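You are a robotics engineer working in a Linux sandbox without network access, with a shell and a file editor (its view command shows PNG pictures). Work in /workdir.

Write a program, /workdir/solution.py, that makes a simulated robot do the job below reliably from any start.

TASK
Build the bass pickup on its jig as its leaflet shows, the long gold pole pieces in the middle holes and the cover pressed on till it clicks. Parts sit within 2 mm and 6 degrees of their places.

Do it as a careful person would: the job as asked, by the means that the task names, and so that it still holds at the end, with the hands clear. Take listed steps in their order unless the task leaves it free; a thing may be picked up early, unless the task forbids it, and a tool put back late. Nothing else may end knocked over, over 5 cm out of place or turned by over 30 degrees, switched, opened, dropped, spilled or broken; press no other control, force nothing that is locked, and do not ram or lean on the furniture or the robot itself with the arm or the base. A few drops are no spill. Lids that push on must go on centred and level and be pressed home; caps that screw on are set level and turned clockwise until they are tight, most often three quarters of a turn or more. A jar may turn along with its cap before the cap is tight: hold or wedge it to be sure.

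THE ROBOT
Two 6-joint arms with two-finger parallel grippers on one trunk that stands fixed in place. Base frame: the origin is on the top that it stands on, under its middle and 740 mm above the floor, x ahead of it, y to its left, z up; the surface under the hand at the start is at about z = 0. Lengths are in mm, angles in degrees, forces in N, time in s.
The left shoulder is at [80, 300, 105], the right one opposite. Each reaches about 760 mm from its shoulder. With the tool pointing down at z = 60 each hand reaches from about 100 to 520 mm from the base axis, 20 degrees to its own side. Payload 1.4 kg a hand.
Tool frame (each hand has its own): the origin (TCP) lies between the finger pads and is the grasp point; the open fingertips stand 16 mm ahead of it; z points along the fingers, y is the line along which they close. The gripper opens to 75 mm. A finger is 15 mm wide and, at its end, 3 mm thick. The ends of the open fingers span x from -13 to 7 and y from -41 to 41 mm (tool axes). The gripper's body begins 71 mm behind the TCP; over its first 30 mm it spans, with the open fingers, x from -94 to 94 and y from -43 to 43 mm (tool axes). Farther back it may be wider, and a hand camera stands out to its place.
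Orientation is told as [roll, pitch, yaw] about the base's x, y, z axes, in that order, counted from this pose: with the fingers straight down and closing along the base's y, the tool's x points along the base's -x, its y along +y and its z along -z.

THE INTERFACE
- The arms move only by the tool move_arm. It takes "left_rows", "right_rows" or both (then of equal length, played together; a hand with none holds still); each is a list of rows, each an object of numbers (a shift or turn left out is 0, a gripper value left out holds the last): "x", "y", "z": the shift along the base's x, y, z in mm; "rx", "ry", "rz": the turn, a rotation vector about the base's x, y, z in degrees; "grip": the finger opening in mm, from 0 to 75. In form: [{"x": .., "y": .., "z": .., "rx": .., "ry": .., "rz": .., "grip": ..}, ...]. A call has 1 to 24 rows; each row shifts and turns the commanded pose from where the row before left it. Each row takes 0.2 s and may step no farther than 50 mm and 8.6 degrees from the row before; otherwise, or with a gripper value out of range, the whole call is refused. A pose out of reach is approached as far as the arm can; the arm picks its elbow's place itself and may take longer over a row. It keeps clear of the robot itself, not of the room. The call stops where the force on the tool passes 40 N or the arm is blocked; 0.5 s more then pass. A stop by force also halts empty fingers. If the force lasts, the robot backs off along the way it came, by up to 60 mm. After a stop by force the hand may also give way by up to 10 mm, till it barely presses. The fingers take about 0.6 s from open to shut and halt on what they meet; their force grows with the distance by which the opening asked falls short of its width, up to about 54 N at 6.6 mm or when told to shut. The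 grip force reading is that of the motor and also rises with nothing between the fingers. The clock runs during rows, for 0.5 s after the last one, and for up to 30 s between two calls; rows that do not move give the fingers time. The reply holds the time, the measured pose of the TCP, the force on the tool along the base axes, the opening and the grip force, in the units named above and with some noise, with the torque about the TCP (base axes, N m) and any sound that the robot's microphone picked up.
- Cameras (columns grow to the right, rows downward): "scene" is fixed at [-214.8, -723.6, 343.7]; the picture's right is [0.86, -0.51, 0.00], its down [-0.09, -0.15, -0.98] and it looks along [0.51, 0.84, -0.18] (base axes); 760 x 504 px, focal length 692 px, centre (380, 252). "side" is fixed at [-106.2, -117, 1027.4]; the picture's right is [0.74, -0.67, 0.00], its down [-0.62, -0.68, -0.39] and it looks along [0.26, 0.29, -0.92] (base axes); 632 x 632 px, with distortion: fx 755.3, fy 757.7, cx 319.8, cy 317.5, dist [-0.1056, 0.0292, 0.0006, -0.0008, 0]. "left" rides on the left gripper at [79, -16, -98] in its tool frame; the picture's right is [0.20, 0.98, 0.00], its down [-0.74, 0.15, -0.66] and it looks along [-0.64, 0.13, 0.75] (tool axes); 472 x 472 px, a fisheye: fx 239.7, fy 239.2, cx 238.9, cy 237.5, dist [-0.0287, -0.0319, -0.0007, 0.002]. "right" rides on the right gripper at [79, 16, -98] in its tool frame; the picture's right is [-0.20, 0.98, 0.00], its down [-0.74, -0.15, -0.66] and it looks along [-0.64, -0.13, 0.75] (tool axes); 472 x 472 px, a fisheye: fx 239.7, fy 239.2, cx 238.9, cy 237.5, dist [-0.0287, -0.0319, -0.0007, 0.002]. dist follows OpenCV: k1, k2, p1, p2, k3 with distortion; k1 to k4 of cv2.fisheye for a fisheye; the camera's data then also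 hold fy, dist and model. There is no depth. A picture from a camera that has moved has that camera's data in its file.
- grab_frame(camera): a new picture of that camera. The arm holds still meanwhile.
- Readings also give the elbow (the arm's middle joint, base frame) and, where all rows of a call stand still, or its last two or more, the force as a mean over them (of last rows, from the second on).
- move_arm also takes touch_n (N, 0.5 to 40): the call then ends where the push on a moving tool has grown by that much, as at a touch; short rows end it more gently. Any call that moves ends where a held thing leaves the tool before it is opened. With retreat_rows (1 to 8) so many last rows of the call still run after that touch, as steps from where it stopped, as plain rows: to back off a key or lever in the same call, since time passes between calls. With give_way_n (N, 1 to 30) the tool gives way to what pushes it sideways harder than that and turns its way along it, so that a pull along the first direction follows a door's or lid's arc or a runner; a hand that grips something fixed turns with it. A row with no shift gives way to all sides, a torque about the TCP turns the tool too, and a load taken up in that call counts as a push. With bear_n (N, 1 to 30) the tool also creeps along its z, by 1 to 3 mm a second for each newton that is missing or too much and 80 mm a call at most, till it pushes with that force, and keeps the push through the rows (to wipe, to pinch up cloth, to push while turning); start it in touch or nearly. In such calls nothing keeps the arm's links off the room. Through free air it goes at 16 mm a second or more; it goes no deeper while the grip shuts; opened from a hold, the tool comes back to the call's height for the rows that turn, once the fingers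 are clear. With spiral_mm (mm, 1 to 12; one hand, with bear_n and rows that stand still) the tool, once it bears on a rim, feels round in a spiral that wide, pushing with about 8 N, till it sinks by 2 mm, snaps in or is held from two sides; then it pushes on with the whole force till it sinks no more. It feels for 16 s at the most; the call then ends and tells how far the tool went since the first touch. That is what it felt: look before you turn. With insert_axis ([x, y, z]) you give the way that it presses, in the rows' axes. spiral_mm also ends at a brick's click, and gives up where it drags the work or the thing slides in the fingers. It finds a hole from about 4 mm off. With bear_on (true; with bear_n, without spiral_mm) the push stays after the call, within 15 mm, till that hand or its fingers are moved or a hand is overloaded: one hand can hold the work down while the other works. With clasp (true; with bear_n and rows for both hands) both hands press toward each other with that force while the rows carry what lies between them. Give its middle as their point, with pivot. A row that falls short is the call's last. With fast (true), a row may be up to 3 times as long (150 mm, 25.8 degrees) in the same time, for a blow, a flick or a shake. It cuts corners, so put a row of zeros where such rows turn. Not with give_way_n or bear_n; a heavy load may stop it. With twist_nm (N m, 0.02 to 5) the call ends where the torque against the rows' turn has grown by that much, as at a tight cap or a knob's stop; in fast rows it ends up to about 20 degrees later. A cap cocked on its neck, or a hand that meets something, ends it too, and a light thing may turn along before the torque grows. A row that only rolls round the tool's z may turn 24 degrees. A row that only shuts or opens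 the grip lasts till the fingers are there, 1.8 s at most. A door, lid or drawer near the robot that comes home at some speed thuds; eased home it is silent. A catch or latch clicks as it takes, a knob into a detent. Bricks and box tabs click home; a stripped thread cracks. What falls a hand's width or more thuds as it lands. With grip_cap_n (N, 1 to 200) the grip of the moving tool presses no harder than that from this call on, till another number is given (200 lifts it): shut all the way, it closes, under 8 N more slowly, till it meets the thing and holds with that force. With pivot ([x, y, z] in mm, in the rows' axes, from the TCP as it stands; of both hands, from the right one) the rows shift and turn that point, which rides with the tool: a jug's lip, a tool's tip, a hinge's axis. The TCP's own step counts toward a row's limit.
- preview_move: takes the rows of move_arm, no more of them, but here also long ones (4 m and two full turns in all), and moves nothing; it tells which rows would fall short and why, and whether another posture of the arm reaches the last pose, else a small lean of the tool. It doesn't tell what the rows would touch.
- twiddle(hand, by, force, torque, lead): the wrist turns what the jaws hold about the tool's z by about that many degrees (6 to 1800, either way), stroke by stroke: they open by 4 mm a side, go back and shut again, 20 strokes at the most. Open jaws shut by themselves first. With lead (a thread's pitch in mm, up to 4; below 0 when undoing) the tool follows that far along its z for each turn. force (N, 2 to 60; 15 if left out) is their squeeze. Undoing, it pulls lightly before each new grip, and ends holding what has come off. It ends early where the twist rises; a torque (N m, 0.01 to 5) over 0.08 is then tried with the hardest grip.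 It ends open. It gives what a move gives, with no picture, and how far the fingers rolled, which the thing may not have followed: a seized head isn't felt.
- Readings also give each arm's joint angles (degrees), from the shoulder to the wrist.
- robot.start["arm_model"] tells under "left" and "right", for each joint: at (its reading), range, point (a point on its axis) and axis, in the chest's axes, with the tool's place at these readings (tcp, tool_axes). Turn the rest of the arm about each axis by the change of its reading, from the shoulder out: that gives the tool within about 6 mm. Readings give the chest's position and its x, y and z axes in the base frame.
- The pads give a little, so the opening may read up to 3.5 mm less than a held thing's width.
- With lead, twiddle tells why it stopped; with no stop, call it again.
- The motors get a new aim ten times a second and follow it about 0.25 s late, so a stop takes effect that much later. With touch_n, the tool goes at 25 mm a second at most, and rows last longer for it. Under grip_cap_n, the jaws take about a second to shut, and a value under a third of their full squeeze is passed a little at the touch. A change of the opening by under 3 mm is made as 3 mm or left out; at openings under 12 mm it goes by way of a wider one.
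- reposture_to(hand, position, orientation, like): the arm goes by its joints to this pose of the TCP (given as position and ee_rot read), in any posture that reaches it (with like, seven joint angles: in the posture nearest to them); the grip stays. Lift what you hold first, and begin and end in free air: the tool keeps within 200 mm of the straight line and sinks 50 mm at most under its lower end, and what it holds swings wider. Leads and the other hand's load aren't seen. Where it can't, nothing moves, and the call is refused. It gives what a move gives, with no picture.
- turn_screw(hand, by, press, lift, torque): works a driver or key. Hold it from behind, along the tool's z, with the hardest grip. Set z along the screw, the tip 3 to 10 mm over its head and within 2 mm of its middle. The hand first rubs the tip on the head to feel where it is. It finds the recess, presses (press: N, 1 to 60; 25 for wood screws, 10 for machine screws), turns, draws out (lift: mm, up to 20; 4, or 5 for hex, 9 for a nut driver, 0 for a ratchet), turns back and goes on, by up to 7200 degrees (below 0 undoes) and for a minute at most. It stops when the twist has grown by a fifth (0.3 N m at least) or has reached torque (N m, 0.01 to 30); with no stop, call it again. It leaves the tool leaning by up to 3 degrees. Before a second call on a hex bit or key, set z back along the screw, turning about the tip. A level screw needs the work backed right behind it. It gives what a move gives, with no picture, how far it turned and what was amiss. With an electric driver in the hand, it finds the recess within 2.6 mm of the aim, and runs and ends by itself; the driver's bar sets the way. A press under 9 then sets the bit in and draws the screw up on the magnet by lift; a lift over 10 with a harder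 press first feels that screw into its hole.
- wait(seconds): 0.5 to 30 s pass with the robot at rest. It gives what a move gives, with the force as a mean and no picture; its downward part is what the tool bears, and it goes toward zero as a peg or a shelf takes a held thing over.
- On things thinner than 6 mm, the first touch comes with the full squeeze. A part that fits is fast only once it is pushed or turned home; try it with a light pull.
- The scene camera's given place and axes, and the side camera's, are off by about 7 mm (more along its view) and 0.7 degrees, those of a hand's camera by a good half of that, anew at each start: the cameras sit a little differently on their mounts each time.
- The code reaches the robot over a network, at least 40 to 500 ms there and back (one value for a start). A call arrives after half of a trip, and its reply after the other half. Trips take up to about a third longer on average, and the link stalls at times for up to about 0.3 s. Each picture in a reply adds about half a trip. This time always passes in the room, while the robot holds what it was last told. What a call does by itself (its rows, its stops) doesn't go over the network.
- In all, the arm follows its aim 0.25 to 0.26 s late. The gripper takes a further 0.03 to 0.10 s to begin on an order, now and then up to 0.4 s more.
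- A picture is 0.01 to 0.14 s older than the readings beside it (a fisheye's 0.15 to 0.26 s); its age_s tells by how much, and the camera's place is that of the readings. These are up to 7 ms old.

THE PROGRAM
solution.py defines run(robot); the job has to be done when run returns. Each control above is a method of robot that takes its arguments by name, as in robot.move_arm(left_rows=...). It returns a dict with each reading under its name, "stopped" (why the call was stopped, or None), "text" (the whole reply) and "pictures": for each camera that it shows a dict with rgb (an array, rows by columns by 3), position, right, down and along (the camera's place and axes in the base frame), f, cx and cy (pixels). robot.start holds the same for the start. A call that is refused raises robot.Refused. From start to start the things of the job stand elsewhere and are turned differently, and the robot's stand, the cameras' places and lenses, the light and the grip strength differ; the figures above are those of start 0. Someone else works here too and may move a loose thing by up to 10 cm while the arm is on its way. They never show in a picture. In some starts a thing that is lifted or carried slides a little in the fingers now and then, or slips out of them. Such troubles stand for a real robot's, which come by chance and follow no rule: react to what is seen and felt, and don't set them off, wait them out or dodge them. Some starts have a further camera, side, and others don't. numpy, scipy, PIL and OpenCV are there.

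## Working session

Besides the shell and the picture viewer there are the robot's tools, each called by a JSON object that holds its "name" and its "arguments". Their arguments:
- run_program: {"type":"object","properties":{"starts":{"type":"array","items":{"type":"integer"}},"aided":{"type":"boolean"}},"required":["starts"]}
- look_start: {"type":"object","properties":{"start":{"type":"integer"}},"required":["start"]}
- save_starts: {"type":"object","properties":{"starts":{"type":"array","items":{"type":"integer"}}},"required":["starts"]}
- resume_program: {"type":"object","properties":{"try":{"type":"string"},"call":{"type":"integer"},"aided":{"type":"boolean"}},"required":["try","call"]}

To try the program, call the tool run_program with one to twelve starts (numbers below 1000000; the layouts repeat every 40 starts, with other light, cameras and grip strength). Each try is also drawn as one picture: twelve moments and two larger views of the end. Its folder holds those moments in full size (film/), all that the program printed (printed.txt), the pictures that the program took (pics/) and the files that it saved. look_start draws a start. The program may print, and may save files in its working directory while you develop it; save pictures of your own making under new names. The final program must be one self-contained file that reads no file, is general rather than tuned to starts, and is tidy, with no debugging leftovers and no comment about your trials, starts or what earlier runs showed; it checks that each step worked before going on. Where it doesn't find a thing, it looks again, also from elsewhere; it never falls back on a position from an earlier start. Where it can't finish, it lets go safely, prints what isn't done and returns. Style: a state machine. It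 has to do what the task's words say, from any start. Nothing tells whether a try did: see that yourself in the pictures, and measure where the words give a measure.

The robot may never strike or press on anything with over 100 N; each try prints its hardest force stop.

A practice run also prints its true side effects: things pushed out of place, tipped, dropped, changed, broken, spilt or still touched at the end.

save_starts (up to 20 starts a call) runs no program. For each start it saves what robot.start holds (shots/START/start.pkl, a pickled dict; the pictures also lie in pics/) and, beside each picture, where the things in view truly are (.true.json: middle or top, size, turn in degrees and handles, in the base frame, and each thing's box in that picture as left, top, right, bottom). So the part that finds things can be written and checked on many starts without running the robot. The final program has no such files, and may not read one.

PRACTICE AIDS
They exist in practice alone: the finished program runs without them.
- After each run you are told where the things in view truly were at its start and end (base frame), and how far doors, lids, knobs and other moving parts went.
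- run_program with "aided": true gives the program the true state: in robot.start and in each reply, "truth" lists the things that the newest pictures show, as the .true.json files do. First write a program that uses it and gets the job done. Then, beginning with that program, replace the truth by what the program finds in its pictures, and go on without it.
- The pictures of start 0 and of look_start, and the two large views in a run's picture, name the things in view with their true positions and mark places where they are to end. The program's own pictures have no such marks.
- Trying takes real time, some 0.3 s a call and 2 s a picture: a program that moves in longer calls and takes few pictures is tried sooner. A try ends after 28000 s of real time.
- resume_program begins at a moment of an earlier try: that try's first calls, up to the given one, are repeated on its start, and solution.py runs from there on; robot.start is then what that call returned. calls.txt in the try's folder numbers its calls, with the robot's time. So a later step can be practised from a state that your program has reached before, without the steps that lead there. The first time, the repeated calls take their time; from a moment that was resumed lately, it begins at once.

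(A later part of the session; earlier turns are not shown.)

```bash
cd /workdir; cat > lst.py <<'E'
import json,glob,pickle,os
for s in range(40):
    th={}
    for f in glob.glob(f'shots/{s}/pics/*.true.json'):
        for t in json.load(open(f))['things']:
            th[(t['name'],tuple(t['centre']))]=t
    st=pickle.load(open(f'shots/{s}/start.pkl','rb'))
    print('== start',s,list(st['pictures']),st['left_position'],st['right_position'])
    for k,t in sorted(th.items()):
        if 'pole' in k[0]: continue
        print('   ',t['name'],t['centre'],t['size'],t['yaw'],t['tilt'],t['foot_top_z'], {a:b for a,b in t.items() if a not in('name','centre','size','yaw','tilt','foot_top_z','box')} or '')
    print('    poles',[(k[0][:1],int(k[1][0]),int(k[1][1]),int(k[1][2])) for k in sorted(th) if 'pole' in k[0]], [t['yaw'] for k,t in th.items() if 'pole' in k[0]][:1])
E
python3 lst.py | head -c 29000
```

```text
== start 0 ['scene', 'right', 'left', 'side'] [307.2, 292.8, 120.2] [400.1, -292.4, 123.6]
    bass pickup leaflet [487.0, 228.0, 133.0] [420.0, 193.0, 265.0] -84.0 0 [0.0, 265.0] 
    black coil [-38.0, 326.0, 8.0] [92.0, 23.0, 16.0] 81.0 0 [0.0, 16.0] 
    blue pickup cover [309.0, 201.0, 9.0] [98.0, 52.0, 19.0] -98.0 0 [0.0, 19.0] 
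    brass baseplate [267.0, 250.0, 17.0] [124.0, 54.0, 14.0] -100.0 22 [0.0, 34.0] 
    cream coil [212.0, 416.0, 8.0] [92.0, 23.0, 16.0] 102.0 0 [0.0, 16.0] 
    cream pickup ring [285.0, -192.0, 18.0] [48.0, 92.0, 7.0] -90.0 0 [14.0, 21.0] 
    knurled cap nut [451.0, -195.0, 8.0] [18.0, 18.0, 15.0] -90.0 0 [0.0, 15.0] 
    white pickguard [381.0, -148.0, 16.0] [108.0, 55.0, 3.0] -90.0 0 [14.0, 17.0] 
    poles [('l', 102, 46, 17), ('l', 111, 87, 17), ('l', 219, 21, 17), ('l', 228, 62, 17), ('s', 141, 38, 16), ('s', 150, 79, 16), ('s', 180, 29, 16), ('s', 189, 70, 16)] [-102.0]
== start 1 ['scene', 'right', 'left', 'side'] [400.5, 292.2, 120.6] [397.3, -291.7, 125.5]
    black coil [109.0, 20.0, 8.0] [92.0, 23.0, 16.0] 84.0 0 [0.0, 16.0] 
    blue pickup cover [380.0, 114.0, 9.0] [98.0, 52.0, 19.0] -124.0 0 [0.0, 19.0] 
    brass baseplate [212.0, 317.0, 17.0] [124.0, 54.0, 14.0] 150.0 13 [-1.0, 35.0] 
    cream coil [381.0, 241.0, 8.0] [92.0, 23.0, 16.0] -79.0 0 [0.0, 16.0] 
    cream pickup ring [385.0, -292.0, 18.0] [48.0, 92.0, 7.0] -90.0 0 [14.0, 21.0] 
    cream pickup ring [385.0, -208.0, 18.0] [48.0, 92.0, 7.0] -90.0 0 [14.0, 21.0] 
    ribbed parts board [430.0, -250.0, 7.0] [160.0, 170.0, 14.0] -90.0 0 [0.0, 14.0] 
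    white pickguard [481.0, -248.0, 16.0] [108.0, 55.0, 3.0] -90.0 0 [14.0, 17.0] 
    poles [('l', 288, -47, 17), ('l', 301, -87, 17), ('l', 403, -11, 17), ('l', 415, -51, 17), ('s', 326, -35, 16), ('s', 339, -75, 16), ('s', 365, -23, 16), ('s', 377, -63, 16)] [-73.0]
== start 2 ['scene', 'right', 'left', 'side'] [398.8, 292.1, 105.1] [400.9, -292.5, 122.7]
    bass pickup leaflet [588.0, 378.0, 133.0] [420.0, 193.0, 265.0] -95.0 0 [0.0, 265.0] 
    black coil [75.0, 494.0, 8.0] [92.0, 23.0, 16.0] -101.0 0 [0.0, 16.0] 
    blue pickup cover [401.0, 434.0, 9.0] [98.0, 52.0, 19.0] -66.0 0 [0.0, 19.0] 
    brass baseplate [55.0, 483.0, 22.0] [124.0, 54.0, 14.0] -52.0 16 [-3.0, 47.0] 
    cream coil [412.0, 596.0, 8.0] [92.0, 23.0, 16.0] -124.0 0 [0.0, 16.0] 
    cream pickup ring [385.0, 92.0, 18.0] [48.0, 92.0, 7.0] -90.0 0 [14.0, 21.0] 
    guitar body leaflet [643.0, -275.0, 183.0] [420.0, 193.0, 265.0] -90.0 0 [50.0, 315.0] 
    poles [('l', 199, 247, 17), ('l', 216, 286, 17), ('l', 308, 197, 17), ('l', 325, 235, 17), ('p', 262, 241, 6), ('s', 235, 231, 16), ('s', 253, 269, 16), ('s', 272, 214, 16), ('s', 289, 252, 16)] [-115.0]
== start 3 ['scene', 'right', 'left', 'side'] [399.1, 293.4, 119.7] [398.7, -292.4, 125.8]
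    black coil [134.0, 138.0, 8.0] [92.0, 23.0, 16.0] -163.0 0 [0.0, 16.0] 
    blue pickup cover [358.0, 60.0, 9.0] [98.0, 52.0, 19.0] 96.0 0 [0.0, 19.0] 
    brass baseplate [380.0, 224.0, 23.0] [124.0, 54.0, 14.0] 166.0 0 [16.0, 31.0] 
    cream coil [395.0, 228.0, 8.0] [92.0, 23.0, 16.0] -156.0 0 [0.0, 16.0] 
    cream pickup ring [385.0, -292.0, 18.0] [48.0, 92.0, 7.0] -90.0 0 [14.0, 21.0] 
    cream pickup ring [385.0, -208.0, 18.0] [48.0, 92.0, 7.0] -90.0 0 [14.0, 21.0] 
    ribbed parts board [430.0, -250.0, 7.0] [160.0, 170.0, 14.0] -90.0 0 [0.0, 14.0] 
    white pickguard [481.0, -248.0, 16.0] [108.0, 55.0, 3.0] -90.0 0 [14.0, 17.0] 
    poles [('l', 301, -77, 17), ('l', 307, -36, 17), ('l', 420, -95, 17), ('l', 426, -54, 17), ('s', 341, -83, 16), ('s', 347, -42, 16), ('s', 380, -89, 16), ('s', 387, -48, 16)] [-99.0]
== start 4 ['scene', 'right', 'left', 'side'] [398.9, 291.9, 115.7] [399.7, -293.4, 122.8]
    black coil [155.0, 224.0, 8.0] [92.0, 23.0, 16.0] -73.0 0 [0.0, 16.0] 
    blue pickup cover [379.0, 105.0, 9.0] [98.0, 52.0, 19.0] -94.0 0 [0.0, 19.0] 
    brass baseplate [351.0, 55.0, 25.0] [124.0, 54.0, 14.0] 158.0 20 [3.0, 47.0] 
    cream coil [379.0, 215.0, 8.0] [92.0, 23.0, 16.0] 144.0 0 [0.0, 16.0] 
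    cream pickup ring [385.0, -292.0, 18.0] [48.0, 92.0, 7.0] -90.0 0 [14.0, 21.0] 
    cream pickup ring [385.0, -208.0, 18.0] [48.0, 92.0, 7.0] -90.0 0 [14.0, 21.0] 
    ribbed parts board [430.0, -250.0, 7.0] [160.0, 170.0, 14.0] -90.0 0 [0.0, 14.0] 
    white pickguard [481.0, -248.0, 16.0] [108.0, 55.0, 3.0] -90.0 0 [14.0, 17.0] 
    poles [('l', 265, -71, 17), ('l', 280, -110, 17), ('l', 378, -29, 17), ('l', 392, -68, 17), ('s', 303, -57, 16), ('s', 317, -96, 16), ('s', 340, -43, 16), ('s', 355, -82, 16)] [-70.0]
== start 5 ['scene', 'right', 'left', 'side'] [399.1, 292.4, 114.9] [400.7, -292.7, 122.6]
    black coil [112.0, 149.0, 8.0] [92.0, 23.0, 16.0] -106.0 0 [0.0, 16.0] 
    blue pickup cover [397.0, 91.0, 9.0] [98.0, 52.0, 19.0] -73.0 0 [0.0, 19.0] 
    brass baseplate [417.0, 74.0, 26.0] [124.0, 54.0, 14.0] 70.0 0 [19.0, 33.0] 
    cream coil [375.0, 316.0, 8.0] [92.0, 23.0, 16.0] -114.0 0 [0.0, 16.0] 
    cream pickup ring [385.0, -292.0, 18.0] [48.0, 92.0, 7.0] -90.0 0 [14.0, 21.0] 
    cream pickup ring [385.0, -208.0, 18.0] [48.0, 92.0, 7.0] -90.0 0 [14.0, 21.0] 
    ribbed parts board [430.0, -250.0, 7.0] [160.0, 170.0, 14.0] -90.0 0 [0.0, 14.0] 
    white pickguard [481.0, -248.0, 16.0] [108.0, 55.0, 3.0] -90.0 0 [14.0, 17.0] 
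    poles [('l', 197, -62, 17), ('l', 203, -104, 17), ('l', 315, -44, 17), ('l', 322, -85, 17), ('s', 236, -56, 16), ('s', 243, -98, 16), ('s', 276, -50, 16), ('s', 282, -91, 16)] [-81.0]
== start 6 ['scene', 'right', 'left', 'side'] [399.3, 292.3, 114.3] [400.2, -292.7, 121.8]
    black coil [365.0, 311.0, 8.0] [92.0, 23.0, 16.0] 174.0 0 [0.0, 16.0] 
    blue pickup cover [375.0, 93.0, 9.0] [98.0, 52.0, 19.0] -95.0 0 [0.0, 19.0] 
    brass baseplate [213.0, 208.0, 20.0] [124.0, 54.0, 14.0] -97.0 26 [0.0, 40.0] 
    cream coil [385.0, 214.0, 8.0] [92.0, 23.0, 16.0] -57.0 0 [0.0, 16.0] 
    cream pickup ring [385.0, -292.0, 18.0] [48.0, 92.0, 7.0] -90.0 0 [14.0, 21.0] 
    cream pickup ring [385.0, -208.0, 18.0] [48.0, 92.0, 7.0] -90.0 0 [14.0, 21.0] 
    ribbed parts board [430.0, -250.0, 7.0] [160.0, 170.0, 14.0] -90.0 0 [0.0, 14.0] 
    white pickguard [481.0, -248.0, 16.0] [108.0, 55.0, 3.0] -90.0 0 [14.0, 17.0] 
    poles [('l', 266, -17, 17), ('l', 271, -59, 17), ('l', 386, -3, 17), ('l', 391, -45, 17), ('s', 306, -12, 16), ('s', 311, -54, 16), ('s', 346, -8, 16), ('s', 351, -49, 16)] [-83.0]
== start 7 ['scene', 'right', 'left', 'side'] [400.1, 291.9, 115.2] [400.2, -292.4, 122.9]
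    bass pickup leaflet [527.0, 326.0, 133.0] [420.0, 193.0, 265.0] -87.0 0 [0.0, 265.0] 
    black coil [303.0, 518.0, 8.0] [92.0, 23.0, 16.0] -142.0 0 [0.0, 16.0] 
    blue pickup cover [366.0, 277.0, 9.0] [98.0, 52.0, 19.0] -99.0 0 [0.0, 19.0] 
    brass baseplate [153.0, 459.0, 22.0] [124.0, 54.0, 14.0] -23.0 14 [-1.0, 45.0] 
    cream coil [367.0, 414.0, 8.0] [92.0, 23.0, 16.0] -106.0 0 [0.0, 16.0] 
    cream pickup ring [385.0, -92.0, 18.0] [48.0, 92.0, 7.0] -90.0 0 [14.0, 21.0] 
    preamp battery [275.0, -125.0, 9.0] [48.0, 26.0, 17.0] 0.0 0 [0.0, 17.0] 
    poles [('l', 203, 148, 17), ('l', 203, 190, 17), ('l', 323, 149, 17), ('l', 323, 191, 17), ('p', 263, 170, 6), ('s', 243, 148, 16), ('s', 243, 190, 16), ('s', 283, 149, 16), ('s', 283, 191, 16)] [-89.0]
== start 8 ['scene', 'right', 'left', 'side'] [399.5, 292.2, 115.5] [400.0, -292.7, 122.2]
    black coil [62.0, 150.0, 8.0] [92.0, 23.0, 16.0] 93.0 0 [0.0, 16.0] 
    blue pickup cover [372.0, 137.0, 9.0] [98.0, 52.0, 19.0] -97.0 0 [0.0, 19.0] 
    brass baseplate [385.0, 226.0, 17.0] [124.0, 54.0, 14.0] -46.0 12 [-2.0, 37.0] 
    cream coil [154.0, 107.0, 8.0] [92.0, 23.0, 16.0] 18.0 0 [0.0, 16.0] 
    cream pickup ring [385.0, -292.0, 18.0] [48.0, 92.0, 7.0] -90.0 0 [14.0, 21.0] 
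    cream pickup ring [385.0, -208.0, 18.0] [48.0, 92.0, 7.0] -90.0 0 [14.0, 21.0] 
    ribbed parts board [430.0, -250.0, 7.0] [160.0, 170.0, 14.0] -90.0 0 [0.0, 14.0] 
    white pickguard [481.0, -248.0, 16.0] [108.0, 55.0, 3.0] -90.0 0 [14.0, 17.0] 
    poles [('l', 231, -55, 17), ('l', 249, -93, 17), ('l', 339, -4, 17), ('l', 357, -42, 17), ('s', 267, -38, 16), ('s', 285, -76, 16), ('s', 303, -21, 16), ('s', 321, -59, 16)] [-65.0]
== start 9 ['scene', 'right', 'left', 'side'] [399.1, 291.8, 106.2] [399.6, -292.4, 122.4]
    black coil [157.0, 161.0, 8.0] [92.0, 23.0, 16.0] 69.0 0 [0.0, 16.0] 
    blue pickup cover [378.0, 138.0, 9.0] [98.0, 52.0, 19.0] 2.0 0 [0.0, 19.0] 
    brass baseplate [131.0, 126.0, 23.0] [124.0, 54.0, 14.0] 147.0 16 [-3.0, 48.0] 
    cream coil [365.0, 324.0, 8.0] [92.0, 23.0, 16.0] 38.0 0 [0.0, 16.0] 
    cream pickup ring [385.0, -292.0, 18.0] [48.0, 92.0, 7.0] -90.0 0 [14.0, 21.0] 
    cream pickup ring [385.0, -208.0, 18.0] [48.0, 92.0, 7.0] -90.0 0 [14.0, 21.0] 
    ribbed parts board [430.0, -250.0, 7.0] [160.0, 170.0, 14.0] -90.0 0 [0.0, 14.0] 
    white pickguard [481.0, -248.0, 16.0] [108.0, 55.0, 3.0] -90.0 0 [14.0, 17.0] 
    poles [('l', 141, -57, 17), ('l', 150, -16, 17), ('l', 257, -85, 17), ('l', 267, -44, 17), ('s', 180, -66, 16), ('s', 189, -25, 16), ('s', 219, -75, 16), ('s', 228, -35, 16)] [-103.0]
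== start 10 ['scene', 'right', 'left', 'side'] [399.0, 292.6, 115.8] [400.0, -292.4, 123.3]
    black coil [324.0, 262.0, 8.0] [92.0, 23.0, 16.0] 100.0 0 [0.0, 16.0] 
    blue pickup cover [413.0, 73.0, 9.0] [98.0, 52.0, 19.0] -72.0 0 [0.0, 19.0] 
    brass baseplate [407.0, 104.0, 26.0] [124.0, 54.0, 14.0] 77.0 0 [19.0, 33.0] 
    cream coil [449.0, 319.0, 8.0] [92.0, 23.0, 16.0] 67.0 0 [0.0, 16.0] 
    cream pickup ring [385.0, -292.0, 18.0] [48.0, 92.0, 7.0] -90.0 0 [14.0, 21.0] 
    cream pickup ring [385.0, -208.0, 18.0] [48.0, 92.0, 7.0] -90.0 0 [14.0, 21.0] 
    ribbed parts board [430.0, -250.0, 7.0] [160.0, 170.0, 14.0] -90.0 0 [0.0, 14.0] 
    white pickguard [481.0, -248.0, 16.0] [108.0, 55.0, 3.0] -90.0 0 [14.0, 17.0] 
    poles [('l', 120, -69, 17), ('l', 139, -31, 17), ('l', 228, -122, 17), ('l', 247, -84, 17), ('s', 156, -87, 16), ('s', 175, -49, 16), ('s', 192, -104, 16), ('s', 211, -66, 16)] [-116.0]
== start 11 ['scene', 'right', 'left', 'side'] [399.4, 293.0, 113.9] [400.0, -292.6, 121.6]
    black coil [136.0, 158.0, 8.0] [92.0, 23.0, 16.0] -35.0 0 [0.0, 16.0] 
    blue pickup cover [382.0, 217.0, 9.0] [98.0, 52.0, 19.0] 58.0 0 [0.0, 19.0] 
    brass baseplate [374.0, 367.0, 17.0] [124.0, 54.0, 14.0] 126.0 12 [-2.0, 37.0] 
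    cream coil [415.0, 353.0, 8.0] [92.0, 23.0, 16.0] -94.0 0 [0.0, 16.0] 
    cream pickup ring [385.0, -242.0, 18.0] [48.0, 92.0, 7.0] -90.0 0 [14.0, 21.0] 
    preamp battery [275.0, -275.0, 9.0] [48.0, 26.0, 17.0] 0.0 0 [0.0, 17.0] 
    ribbed parts board [430.0, -200.0, 7.0] [160.0, 170.0, 14.0] -90.0 0 [0.0, 14.0] 
    white pickguard [481.0, -198.0, 16.0] [108.0, 55.0, 3.0] -90.0 0 [14.0, 17.0] 
    poles [('l', 298, 0, 17), ('l', 323, -33, 17), ('l', 393, 73, 17), ('l', 419, 39, 17), ('s', 330, 24, 16), ('s', 355, -9, 16), ('s', 361, 48, 16), ('s', 387, 15, 16)] [-53.0]
== start 12 ['scene', 'right', 'left', 'side'] [398.7, 292.7, 115.6] [398.5, -293.2, 123.1]
    black coil [87.0, 153.0, 8.0] [92.0, 23.0, 16.0] -178.0 0 [0.0, 16.0] 
    blue pickup cover [396.0, 112.0, 9.0] [98.0, 52.0, 19.0] -95.0 0 [0.0, 19.0] 
    brass baseplate [380.0, 278.0, 22.0] [124.0, 54.0, 14.0] 155.0 15 [-3.0, 47.0] 
    cream coil [412.0, 248.0, 8.0] [92.0, 23.0, 16.0] -65.0 0 [0.0, 16.0] 
    cream pickup ring [385.0, -292.0, 18.0] [48.0, 92.0, 7.0] -90.0 0 [14.0, 21.0] 
    cream pickup ring [385.0, -208.0, 18.0] [48.0, 92.0, 7.0] -90.0 0 [14.0, 21.0] 
    ribbed parts board [430.0, -250.0, 7.0] [160.0, 170.0, 14.0] -90.0 0 [0.0, 14.0] 
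    white pickguard [481.0, -248.0, 16.0] [108.0, 55.0, 3.0] -90.0 0 [14.0, 17.0] 
    poles [('l', 212, -71, 17), ('l', 235, -106, 17), ('l', 313, -6, 17), ('l', 336, -41, 17), ('s', 246, -49, 16), ('s', 269, -84, 16), ('s', 279, -27, 16), ('s', 302, -63, 16)] [-57.0]
== start 13 ['scene', 'right', 'left', 'side'] [400.1, 292.1, 115.3] [400.1, -292.2, 122.4]
    bass pickup leaflet [584.0, 293.0, 133.0] [420.0, 193.0, 265.0] -93.0 0 [0.0, 265.0] 
    black coil [330.0, 498.0, 8.0] [92.0, 23.0, 16.0] -12.0 0 [0.0, 16.0] 
    blue pickup cover [395.0, 303.0, 9.0] [98.0, 52.0, 19.0] -76.0 0 [0.0, 19.0] 
    brass baseplate [176.0, 175.0, 7.0] [124.0, 54.0, 14.0] 89.0 0 [0.0, 15.0] 
    cream coil [113.0, 424.0, 8.0] [92.0, 23.0, 16.0] -3.0 0 [0.0, 16.0] 
    cream pickup ring [385.0, -92.0, 18.0] [48.0, 92.0, 7.0] -90.0 0 [14.0, 21.0] 
    preamp battery [275.0, -125.0, 9.0] [48.0, 26.0, 17.0] 0.0 0 [0.0, 17.0] 
    poles [('l', 274, 148, 17), ('l', 284, 107, 17), ('l', 390, 176, 17), ('l', 400, 136, 17), ('p', 337, 142, 6), ('s', 313, 158, 16), ('s', 322, 117, 16), ('s', 351, 167, 16), ('s', 361, 126, 16)] [-76.0]
== start 14 ['scene', 'right', 'left', 'side'] [398.3, 291.8, 115.4] [399.0, -292.7, 122.1]
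    black coil [292.0, 286.0, 8.0] [92.0, 23.0, 16.0] -103.0 0 [0.0, 16.0] 
    blue pickup cover [377.0, 162.0, 9.0] [98.0, 52.0, 19.0] 0.0 0 [0.0, 19.0] 
    brass baseplate [191.0, 186.0, 16.0] [124.0, 54.0, 14.0] 113.0 12 [-1.0, 34.0] 
    cream coil [382.0, 304.0, 8.0] [92.0, 23.0, 16.0] 9.0 0 [0.0, 16.0] 
    cream pickup ring [385.0, -292.0, 18.0] [48.0, 92.0, 7.0] -90.0 0 [14.0, 21.0] 
    cream pickup ring [385.0, -208.0, 18.0] [48.0, 92.0, 7.0] -90.0 0 [14.0, 21.0] 
    ribbed parts board [430.0, -250.0, 7.0] [160.0, 170.0, 14.0] -90.0 0 [0.0, 14.0] 
    white pickguard [481.0, -248.0, 16.0] [108.0, 55.0, 3.0] -90.0 0 [14.0, 17.0] 
    poles [('l', 229, -47, 17), ('l', 246, -85, 17), ('l', 339, 2, 17), ('l', 356, -36, 17), ('s', 265, -30, 16), ('s', 282, -69, 16), ('s', 302, -14, 16), ('s', 319, -53, 16)] [-66.0]
== start 15 ['scene', 'right', 'left', 'side'] [398.5, 292.4, 108.9] [399.8, -293.3, 122.3]
    black coil [149.0, 134.0, 8.0] [92.0, 23.0, 16.0] -107.0 0 [0.0, 16.0] 
    blue pickup cover [418.0, 132.0, 9.0] [98.0, 52.0, 19.0] -88.0 0 [0.0, 19.0] 
    brass baseplate [203.0, 321.0, 19.0] [124.0, 54.0, 14.0] 139.0 14 [-2.0, 41.0] 
    cream coil [355.0, 262.0, 8.0] [92.0, 23.0, 16.0] 44.0 0 [0.0, 16.0] 
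    cream pickup ring [385.0, -292.0, 18.0] [48.0, 92.0, 7.0] -90.0 0 [14.0, 21.0] 
    cream pickup ring [385.0, -208.0, 18.0] [48.0, 92.0, 7.0] -90.0 0 [14.0, 21.0] 
    ribbed parts board [430.0, -250.0, 7.0] [160.0, 170.0, 14.0] -90.0 0 [0.0, 14.0] 
    white pickguard [481.0, -248.0, 16.0] [108.0, 55.0, 3.0] -90.0 0 [14.0, 17.0] 
    poles [('l', 94, -45, 17), ('l', 112, -7, 17), ('l', 203, -95, 17), ('l', 221, -57, 17), ('s', 131, -62, 16), ('s', 148, -23, 16), ('s', 167, -78, 16), ('s', 185, -40, 16)] [-115.0]
== start 16 ['scene', 'right', 'left', 'side'] [400.1, 292.9, 114.7] [399.9, -292.3, 121.9]
    baseplate rest [279.0, 316.0, 8.0] [100.0, 40.0, 16.0] -92.0 0 [0.0, 16.0] 
    black coil [161.0, 103.0, 8.0] [92.0, 23.0, 16.0] -72.0 0 [0.0, 16.0] 
    blue pickup cover [403.0, 216.0, 9.0] [98.0, 52.0, 19.0] -163.0 0 [0.0, 19.0] 
    brass baseplate [214.0, 321.0, 11.0] [124.0, 54.0, 14.0] 160.0 3 [0.0, 22.0] 
    cream coil [368.0, 360.0, 8.0] [92.0, 23.0, 16.0] 125.0 0 [0.0, 16.0] 
    cream pickup ring [385.0, -242.0, 18.0] [48.0, 92.0, 7.0] -90.0 0 [14.0, 21.0] 
    ribbed parts board [430.0, -200.0, 7.0] [160.0, 170.0, 14.0] -90.0 0 [0.0, 14.0] 
    white pickguard [481.0, -198.0, 16.0] [108.0, 55.0, 3.0] -90.0 0 [14.0, 17.0] 
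    poles [('l', 280, 36, 17), ('l', 288, -5, 17), ('l', 398, 59, 17), ('l', 406, 17, 17), ('s', 319, 44, 16), ('s', 327, 3, 16), ('s', 359, 51, 16), ('s', 366, 10, 16)] [-79.0]
== start 17 ['scene', 'right', 'left', 'side'] [400.3, 291.6, 116.8] [399.9, -292.6, 122.5]
    black coil [155.0, 301.0, 8.0] [92.0, 23.0, 16.0] 81.0 0 [0.0, 16.0] 
    blue pickup cover [349.0, 179.0, 9.0] [98.0, 52.0, 19.0] -81.0 0 [0.0, 19.0] 
    brass baseplate [158.0, 106.0, 19.0] [124.0, 54.0, 14.0] 164.0 15 [-2.0, 40.0] 
    cream coil [168.0, 151.0, 8.0] [92.0, 23.0, 16.0] 115.0 0 [0.0, 16.0] 
    cream pickup ring [385.0, -292.0, 18.0] [48.0, 92.0, 7.0] -90.0 0 [14.0, 21.0] 
    cream pickup ring [385.0, -208.0, 18.0] [48.0, 92.0, 7.0] -90.0 0 [14.0, 21.0] 
    ribbed parts board [430.0, -250.0, 7.0] [160.0, 170.0, 14.0] -90.0 0 [0.0, 14.0] 
    white pickguard [481.0, -248.0, 16.0] [108.0, 55.0, 3.0] -90.0 0 [14.0, 17.0] 
    poles [('l', 245, -45, 17), ('l', 250, -87, 17), ('l', 364, -32, 17), ('l', 369, -74, 17), ('s', 285, -41, 16), ('s', 289, -82, 16), ('s', 324, -36, 16), ('s', 329, -78, 16)] [-84.0]
== start 18 ['scene', 'right', 'left', 'side'] [397.0, 292.3, 122.2] [400.0, -292.9, 122.1]
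    black coil [300.0, 246.0, 8.0] [92.0, 23.0, 16.0] -60.0 0 [0.0, 16.0] 
    blue pickup cover [318.0, 99.0, 9.0] [98.0, 52.0, 19.0] -81.0 0 [0.0, 19.0] 
    brass baseplate [274.0, 219.0, 23.0] [124.0, 54.0, 14.0] 50.0 1 [14.0, 32.0] 
    cream coil [52.0, 138.0, 8.0] [92.0, 23.0, 16.0] -171.0 0 [0.0, 16.0] 
    cream pickup ring [335.0, -292.0, 18.0] [48.0, 92.0, 7.0] -90.0 0 [14.0, 21.0] 
    cream pickup ring [335.0, -208.0, 18.0] [48.0, 92.0, 7.0] -90.0 0 [14.0, 21.0] 
    ribbed parts board [380.0, -250.0, 7.0] [160.0, 170.0, 14.0] -90.0 0 [0.0, 14.0] 
    white pickguard [431.0, -248.0, 16.0] [108.0, 55.0, 3.0] -90.0 0 [14.0, 17.0] 
    poles [('l', 135, -55, 17), ('l', 158, -19, 17), ('l', 237, -118, 17), ('l', 260, -83, 17), ('s', 169, -76, 16), ('s', 192, -40, 16), ('s', 203, -97, 16), ('s', 226, -61, 16)] [-122.0]
== start 19 ['scene', 'right', 'left', 'side'] [399.9, 291.2, 117.1] [398.4, -292.8, 123.7]
    black coil [434.0, 427.0, 8.0] [92.0, 23.0, 16.0] 93.0 0 [0.0, 16.0] 
    blue pickup cover [417.0, 208.0, 9.0] [98.0, 52.0, 19.0] -83.0 0 [0.0, 19.0] 
    brass baseplate [417.0, 342.0, 16.0] [124.0, 54.0, 14.0] -85.0 10 [-2.0, 34.0] 
    cream coil [349.0, 366.0, 8.0] [92.0, 23.0, 16.0] 142.0 0 [0.0, 16.0] 
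    cream pickup ring [385.0, -192.0, 18.0] [48.0, 92.0, 7.0] -90.0 0 [14.0, 21.0] 
    preamp battery [275.0, -225.0, 9.0] [48.0, 26.0, 17.0] 0.0 0 [0.0, 17.0] 
    ribbed parts board [430.0, -150.0, 7.0] [160.0, 170.0, 14.0] -90.0 0 [0.0, 14.0] 
    white pickguard [481.0, -148.0, 16.0] [108.0, 55.0, 3.0] -90.0 0 [14.0, 17.0] 
    poles [('l', 226, 45, 17), ('l', 245, 7, 17), ('l', 333, 99, 17), ('l', 352, 61, 17), ('s', 262, 63, 16), ('s', 281, 25, 16), ('s', 297, 81, 16), ('s', 316, 43, 16)] [-63.0]
== start 20 ['scene', 'right', 'left', 'side'] [400.1, 292.6, 116.0] [401.1, -293.8, 122.7]
    black coil [360.0, 273.0, 8.0] [92.0, 23.0, 16.0] -109.0 0 [0.0, 16.0] 
    blue pickup cover [418.0, 117.0, 9.0] [98.0, 52.0, 19.0] -80.0 0 [0.0, 19.0] 
    brass baseplate [379.0, 293.0, 23.0] [124.0, 54.0, 14.0] 36.0 0 [16.0, 31.0] 
    cream coil [86.0, 132.0, 8.0] [92.0, 23.0, 16.0] 127.0 0 [0.0, 16.0] 
    cream pickup ring [385.0, -292.0, 18.0] [48.0, 92.0, 7.0] -90.0 0 [14.0, 21.0] 
    cream pickup ring [385.0, -208.0, 18.0] [48.0, 92.0, 7.0] -90.0 0 [14.0, 21.0] 
    ribbed parts board [430.0, -250.0, 7.0] [160.0, 170.0, 14.0] -90.0 0 [0.0, 14.0] 
    white pickguard [481.0, -248.0, 16.0] [108.0, 55.0, 3.0] -90.0 0 [14.0, 17.0] 
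    poles [('l', 246, -38, 17), ('l', 267, -74, 17), ('l', 350, 22, 17), ('l', 371, -14, 17), ('s', 280, -18, 16), ('s', 301, -54, 16), ('s', 315, 2, 16), ('s', 336, -34, 16)] [-60.0]
== start 21 ['scene', 'right', 'left', 'side'] [399.3, 292.6, 115.7] [399.9, -292.9, 123.0]
    black coil [123.0, 117.0, 8.0] [92.0, 23.0, 16.0] 6.0 0 [0.0, 16.0] 
    blue pickup cover [402.0, 105.0, 9.0] [98.0, 52.0, 19.0] -125.0 0 [0.0, 19.0] 
    brass baseplate [370.0, 349.0, 22.0] [124.0, 54.0, 14.0] -55.0 21 [-2.0, 47.0] 
    cream coil [377.0, 363.0, 8.0] [92.0, 23.0, 16.0] 149.0 0 [0.0, 16.0] 
    cream pickup ring [385.0, -242.0, 18.0] [48.0, 92.0, 7.0] -90.0 0 [14.0, 21.0] 
    preamp battery [275.0, -275.0, 9.0] [48.0, 26.0, 17.0] 0.0 0 [0.0, 17.0] 
    ribbed parts board [430.0, -200.0, 7.0] [160.0, 170.0, 14.0] -90.0 0 [0.0, 14.0] 
    white pickguard [481.0, -198.0, 16.0] [108.0, 55.0, 3.0] -90.0 0 [14.0, 17.0] 
    poles [('l', 182, -24, 17), ('l', 191, 17, 17), ('l', 298, -52, 17), ('l', 308, -11, 17), ('s', 220, -33, 16), ('s', 230, 8, 16), ('s', 259, -43, 16), ('s', 269, -2, 16)] [-103.0]
== start 22 ['scene', 'right', 'left', 'side'] [400.3, 291.7, 115.2] [399.3, -292.6, 122.4]
    black coil [72.0, 523.0, 8.0] [92.0, 23.0, 16.0] -100.0 0 [0.0, 16.0] 
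    blue pickup cover [374.0, 457.0, 9.0] [98.0, 52.0, 19.0] -105.0 0 [0.0, 19.0] 
    brass baseplate [364.0, 394.0, 20.0] [124.0, 54.0, 14.0] -22.0 24 [-1.0, 41.0] 
    cream coil [425.0, 578.0, 8.0] [92.0, 23.0, 16.0] 38.0 0 [0.0, 16.0] 
    cream pickup ring [385.0, 92.0, 18.0] [48.0, 92.0, 7.0] -90.0 0 [14.0, 21.0] 
    gold pickup [275.0, 115.0, 10.0] [38.0, 70.0, 20.0] -90.0 0 [0.0, 21.0] 
    guitar body leaflet [643.0, -275.0, 183.0] [420.0, 193.0, 265.0] -90.0 0 [50.0, 315.0] 
    poles [('l', 145, 241, 17), ('l', 159, 280, 17), ('l', 258, 200, 17), ('l', 272, 240, 17), ('p', 208, 240, 6), ('s', 182, 227, 16), ('s', 197, 267, 16), ('s', 220, 214, 16), ('s', 234, 253, 16)] [-110.0]
== start 23 ['scene', 'right', 'left', 'side'] [398.9, 292.3, 115.8] [400.9, -292.3, 122.4]
    bass pickup leaflet [593.0, 345.0, 133.0] [420.0, 193.0, 265.0] -90.0 0 [0.0, 265.0] 
    black coil [148.0, 424.0, 8.0] [92.0, 23.0, 16.0] -11.0 0 [0.0, 16.0] 
    blue pickup cover [369.0, 301.0, 9.0] [98.0, 52.0, 19.0] -71.0 0 [0.0, 19.0] 
    brass baseplate [188.0, 501.0, 19.0] [124.0, 54.0, 14.0] -113.0 12 [-3.0, 40.0] 
    cream coil [323.0, 506.0, 8.0] [92.0, 23.0, 16.0] 58.0 0 [0.0, 16.0] 
    cream pickup ring [385.0, -92.0, 18.0] [48.0, 92.0, 7.0] -90.0 0 [14.0, 21.0] 
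    guitar body leaflet [643.0, -375.0, 183.0] [420.0, 193.0, 265.0] -90.0 0 [50.0, 315.0] 
    preamp battery [275.0, -125.0, 9.0] [48.0, 26.0, 17.0] 0.0 0 [0.0, 17.0] 
    poles [('l', 152, 152, 17), ('l', 169, 191, 17), ('l', 262, 104, 17), ('l', 279, 143, 17), ('s', 189, 136, 16), ('s', 206, 175, 16), ('s', 226, 120, 16), ('s', 242, 159, 16)] [-113.0]
== start 24 ['scene', 'right', 'left', 'side'] [399.5, 292.3, 116.0] [399.0, -292.4, 122.5]
    black coil [371.0, 332.0, 8.0] [92.0, 23.0, 16.0] -129.0 0 [0.0, 16.0] 
    blue pickup cover [386.0, 97.0, 9.0] [98.0, 52.0, 19.0] -100.0 0 [0.0, 19.0] 
    brass baseplate [158.0, 132.0, 15.0] [124.0, 54.0, 14.0] 111.0 8 [0.0, 31.0] 
    cream coil [150.0, 206.0, 8.0] [92.0, 23.0, 16.0] -154.0 0 [0.0, 16.0] 
    cream pickup ring [385.0, -292.0, 18.0] [48.0, 92.0, 7.0] -90.0 0 [14.0, 21.0] 
    cream pickup ring [385.0, -208.0, 18.0] [48.0, 92.0, 7.0] -90.0 0 [14.0, 21.0] 
    ribbed parts board [430.0, -250.0, 7.0] [160.0, 170.0, 14.0] -90.0 0 [0.0, 14.0] 
    white pickguard [481.0, -248.0, 16.0] [108.0, 55.0, 3.0] -90.0 0 [14.0, 17.0] 
    poles [('l', 313, -48, 17), ('l', 331, -10, 17), ('l', 421, -100, 17), ('l', 439, -62, 17), ('s', 349, -66, 16), ('s', 367, -28, 16), ('s', 385, -83, 16), ('s', 403, -45, 16)] [-115.0]
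== start 25 ['scene', 'right', 'left', 'side'] [399.8, 291.7, 115.6] [400.1, -293.0, 122.9]
    black coil [117.0, 32.0, 8.0] [92.0, 23.0, 16.0] 161.0 0 [0.0, 16.0] 
    blue pickup cover [399.0, 121.0, 9.0] [98.0, 52.0, 19.0] -8.0 0 [0.0, 19.0] 
    brass baseplate [347.0, 344.0, 7.0] [124.0, 54.0, 14.0] 127.0 0 [0.0, 15.0] 
    cream coil [144.0, 187.0, 8.0] [92.0, 23.0, 16.0] 14.0 0 [0.0, 16.0] 
    cream pickup ring [385.0, -292.0, 18.0] [48.0, 92.0, 7.0] -90.0 0 [14.0, 21.0] 
    cream pickup ring [385.0, -208.0, 18.0] [48.0, 92.0, 7.0] -90.0 0 [14.0, 21.0] 
    ribbed parts board [430.0, -250.0, 7.0] [160.0, 170.0, 14.0] -90.0 0 [0.0, 14.0] 
    white pickguard [481.0, -248.0, 16.0] [108.0, 55.0, 3.0] -90.0 0 [14.0, 17.0] 
    poles [('l', 312, -55, 17), ('l', 316, -13, 17), ('l', 431, -67, 17), ('l', 436, -25, 17), ('s', 352, -59, 16), ('s', 356, -17, 16), ('s', 392, -63, 16), ('s', 396, -21, 16)] [-96.0]
== start 26 ['scene', 'right', 'left', 'side'] [400.0, 292.1, 115.4] [400.0, -292.5, 122.5]
    black coil [444.0, 224.0, 8.0] [92.0, 23.0, 16.0] -91.0 0 [0.0, 16.0] 
    blue pickup cover [400.0, 89.0, 9.0] [98.0, 52.0, 19.0] -90.0 0 [0.0, 19.0] 
    brass baseplate [349.0, 340.0, 7.0] [124.0, 54.0, 14.0] -3.0 0 [0.0, 15.0] 
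    cream coil [332.0, 272.0, 8.0] [92.0, 23.0, 16.0] -66.0 0 [0.0, 16.0] 
    cream pickup ring [385.0, -292.0, 18.0] [48.0, 92.0, 7.0] -90.0 0 [14.0, 21.0] 
    cream pickup ring [385.0, -208.0, 18.0] [48.0, 92.0, 7.0] -90.0 0 [14.0, 21.0] 
    ribbed parts board [430.0, -250.0, 7.0] [160.0, 170.0, 14.0] -90.0 0 [0.0, 14.0] 
    white pickguard [481.0, -248.0, 16.0] [108.0, 55.0, 3.0] -90.0 0 [14.0, 17.0] 
    poles [('l', 228, -11, 17), ('l', 234, -53, 17), ('l', 347, 6, 17), ('l', 353, -35, 17), ('s', 268, -6, 16), ('s', 274, -47, 16), ('s', 307, 0, 16), ('s', 314, -41, 16)] [-82.0]
== start 27 ['scene', 'right', 'left', 'side'] [399.7, 293.0, 115.8] [400.0, -292.3, 121.9]
    black coil [304.0, 299.0, 8.0] [92.0, 23.0, 16.0] -98.0 0 [0.0, 16.0] 
    blue pickup cover [383.0, 66.0, 9.0] [98.0, 52.0, 19.0] 180.0 0 [0.0, 19.0] 
    brass baseplate [387.0, 293.0, 7.0] [124.0, 54.0, 14.0] -80.0 0 [0.0, 15.0] 
    cream coil [120.0, 133.0, 8.0] [92.0, 23.0, 16.0] -57.0 0 [0.0, 16.0] 
    cream pickup ring [385.0, -292.0, 18.0] [48.0, 92.0, 7.0] -90.0 0 [14.0, 21.0] 
    cream pickup ring [385.0, -208.0, 18.0] [48.0, 92.0, 7.0] -90.0 0 [14.0, 21.0] 
    ribbed parts board [430.0, -250.0, 7.0] [160.0, 170.0, 14.0] -90.0 0 [0.0, 14.0] 
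    white pickguard [481.0, -248.0, 16.0] [108.0, 55.0, 3.0] -90.0 0 [14.0, 17.0] 
    poles [('l', 177, -72, 17), ('l', 187, -113, 17), ('l', 293, -42, 17), ('l', 303, -83, 17), ('s', 215, -62, 16), ('s', 226, -103, 16), ('s', 254, -52, 16), ('s', 264, -93, 16)] [-76.0]
== start 28 ['scene', 'right', 'left', 'side'] [399.6, 291.3, 118.8] [398.2, -293.3, 124.3]
    black coil [113.0, 115.0, 8.0] [92.0, 23.0, 16.0] 55.0 0 [0.0, 16.0] 
    blue pickup cover [404.0, 103.0, 9.0] [98.0, 52.0, 19.0] -85.0 0 [0.0, 19.0] 
    brass baseplate [313.0, 186.0, 18.0] [124.0, 54.0, 14.0] -89.0 26 [0.0, 37.0] 
    cream coil [389.0, 247.0, 8.0] [92.0, 23.0, 16.0] -119.0 0 [0.0, 16.0] 
    cream pickup ring [385.0, -292.0, 18.0] [48.0, 92.0, 7.0] -90.0 0 [14.0, 21.0] 
    cream pickup ring [385.0, -208.0, 18.0] [48.0, 92.0, 7.0] -90.0 0 [14.0, 21.0] 
    ribbed parts board [430.0, -250.0, 7.0] [160.0, 170.0, 14.0] -90.0 0 [0.0, 14.0] 
    white pickguard [481.0, -248.0, 16.0] [108.0, 55.0, 3.0] -90.0 0 [14.0, 17.0] 
    poles [('l', 168, -87, 17), ('l', 176, -46, 17), ('l', 285, -110, 17), ('l', 294, -69, 17), ('s', 207, -95, 16), ('s', 215, -54, 16), ('s', 246, -103, 16), ('s', 254, -61, 16)] [-101.0]
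== start 29 ['scene', 'right', 'left', 'side'] [306.8, 292.0, 125.8] [400.2, -292.2, 123.2]
    bass pickup leaflet [481.0, 204.0, 133.0] [420.0, 193.0, 265.0] -81.0 0 [0.0, 265.0] 
    black coil [278.0, 432.0, 8.0] [92.0, 23.0, 16.0] 118.0 0 [0.0, 16.0] 
    blue pickup cover [274.0, 199.0, 9.0] [98.0, 52.0, 19.0] -88.0 0 [0.0, 19.0] 
    brass baseplate [223.0, 338.0, 7.0] [124.0, 54.0, 14.0] 1.0 0 [0.0, 15.0] 
    cream coil [-61.0, 319.0, 8.0] [92.0, 23.0, 16.0] -47.0 0 [0.0, 16.0] 
    cream pickup ring [285.0, -192.0, 18.0] [48.0, 92.0, 7.0] -90.0 0 [14.0, 21.0] 
    knurled cap nut [451.0, -195.0, 8.0] [18.0, 18.0, 15.0] -90.0 0 [0.0, 15.0] 
    white pickguard [381.0, -148.0, 16.0] [108.0, 55.0, 3.0] -90.0 0 [14.0, 17.0] 
    poles [('l', 125, 21, 17), ('l', 145, -16, 17), ('l', 231, 78, 17), ('l', 250, 41, 17), ('s', 160, 40, 16), ('s', 180, 3, 16), ('s', 195, 59, 16), ('s', 215, 22, 16)] [-62.0]
== start 30 ['scene', 'right', 'left', 'side'] [400.1, 292.9, 115.8] [399.3, -292.5, 122.7]
    black coil [141.0, 183.0, 8.0] [92.0, 23.0, 16.0] 9.0 0 [0.0, 16.0] 
    blue pickup cover [384.0, 16.0, 9.0] [98.0, 52.0, 19.0] -67.0 0 [0.0, 19.0] 
    brass baseplate [372.0, 304.0, 7.0] [124.0, 54.0, 14.0] -167.0 0 [0.0, 15.0] 
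    cream coil [147.0, 291.0, 8.0] [92.0, 23.0, 16.0] -102.0 0 [0.0, 16.0] 
    cream pickup ring [385.0, -292.0, 18.0] [48.0, 92.0, 7.0] -90.0 0 [14.0, 21.0] 
    cream pickup ring [385.0, -208.0, 18.0] [48.0, 92.0, 7.0] -90.0 0 [14.0, 21.0] 
    ribbed parts board [430.0, -250.0, 7.0] [160.0, 170.0, 14.0] -90.0 0 [0.0, 14.0] 
    white pickguard [481.0, -248.0, 16.0] [108.0, 55.0, 3.0] -90.0 0 [14.0, 17.0] 
    poles [('l', 135, -68, 17), ('l', 136, -109, 17), ('l', 255, -63, 17), ('l', 256, -105, 17), ('s', 175, -66, 16), ('s', 176, -108, 16), ('s', 215, -65, 16), ('s', 216, -107, 16)] [-88.0]
== start 31 ['scene', 'right', 'left', 'side'] [399.7, 292.1, 110.3] [399.5, -293.1, 122.4]
    black coil [154.0, 173.0, 8.0] [92.0, 23.0, 16.0] -113.0 0 [0.0, 16.0] 
    blue pickup cover [401.0, 51.0, 9.0] [98.0, 52.0, 19.0] -85.0 0 [0.0, 19.0] 
    brass baseplate [368.0, 147.0, 17.0] [124.0, 54.0, 14.0] 111.0 10 [-1.0, 36.0] 
    cream coil [370.0, 258.0, 8.0] [92.0, 23.0, 16.0] 20.0 0 [0.0, 16.0] 
    cream pickup ring [385.0, -292.0, 18.0] [48.0, 92.0, 7.0] -90.0 0 [14Exception ignored on flushing sys.stdout:
BrokenPipeError: [Errno 32] Broken pipe
```

```bash
cd /workdir; python3 -c "
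from PIL import Image
im=Image.open('shots/0/pics/000_side.png').crop((300,0,632,320)).resize((1328,1280),Image.LANCZOS); im.save('pics/a.png')
"
```

```text
(no output)
```

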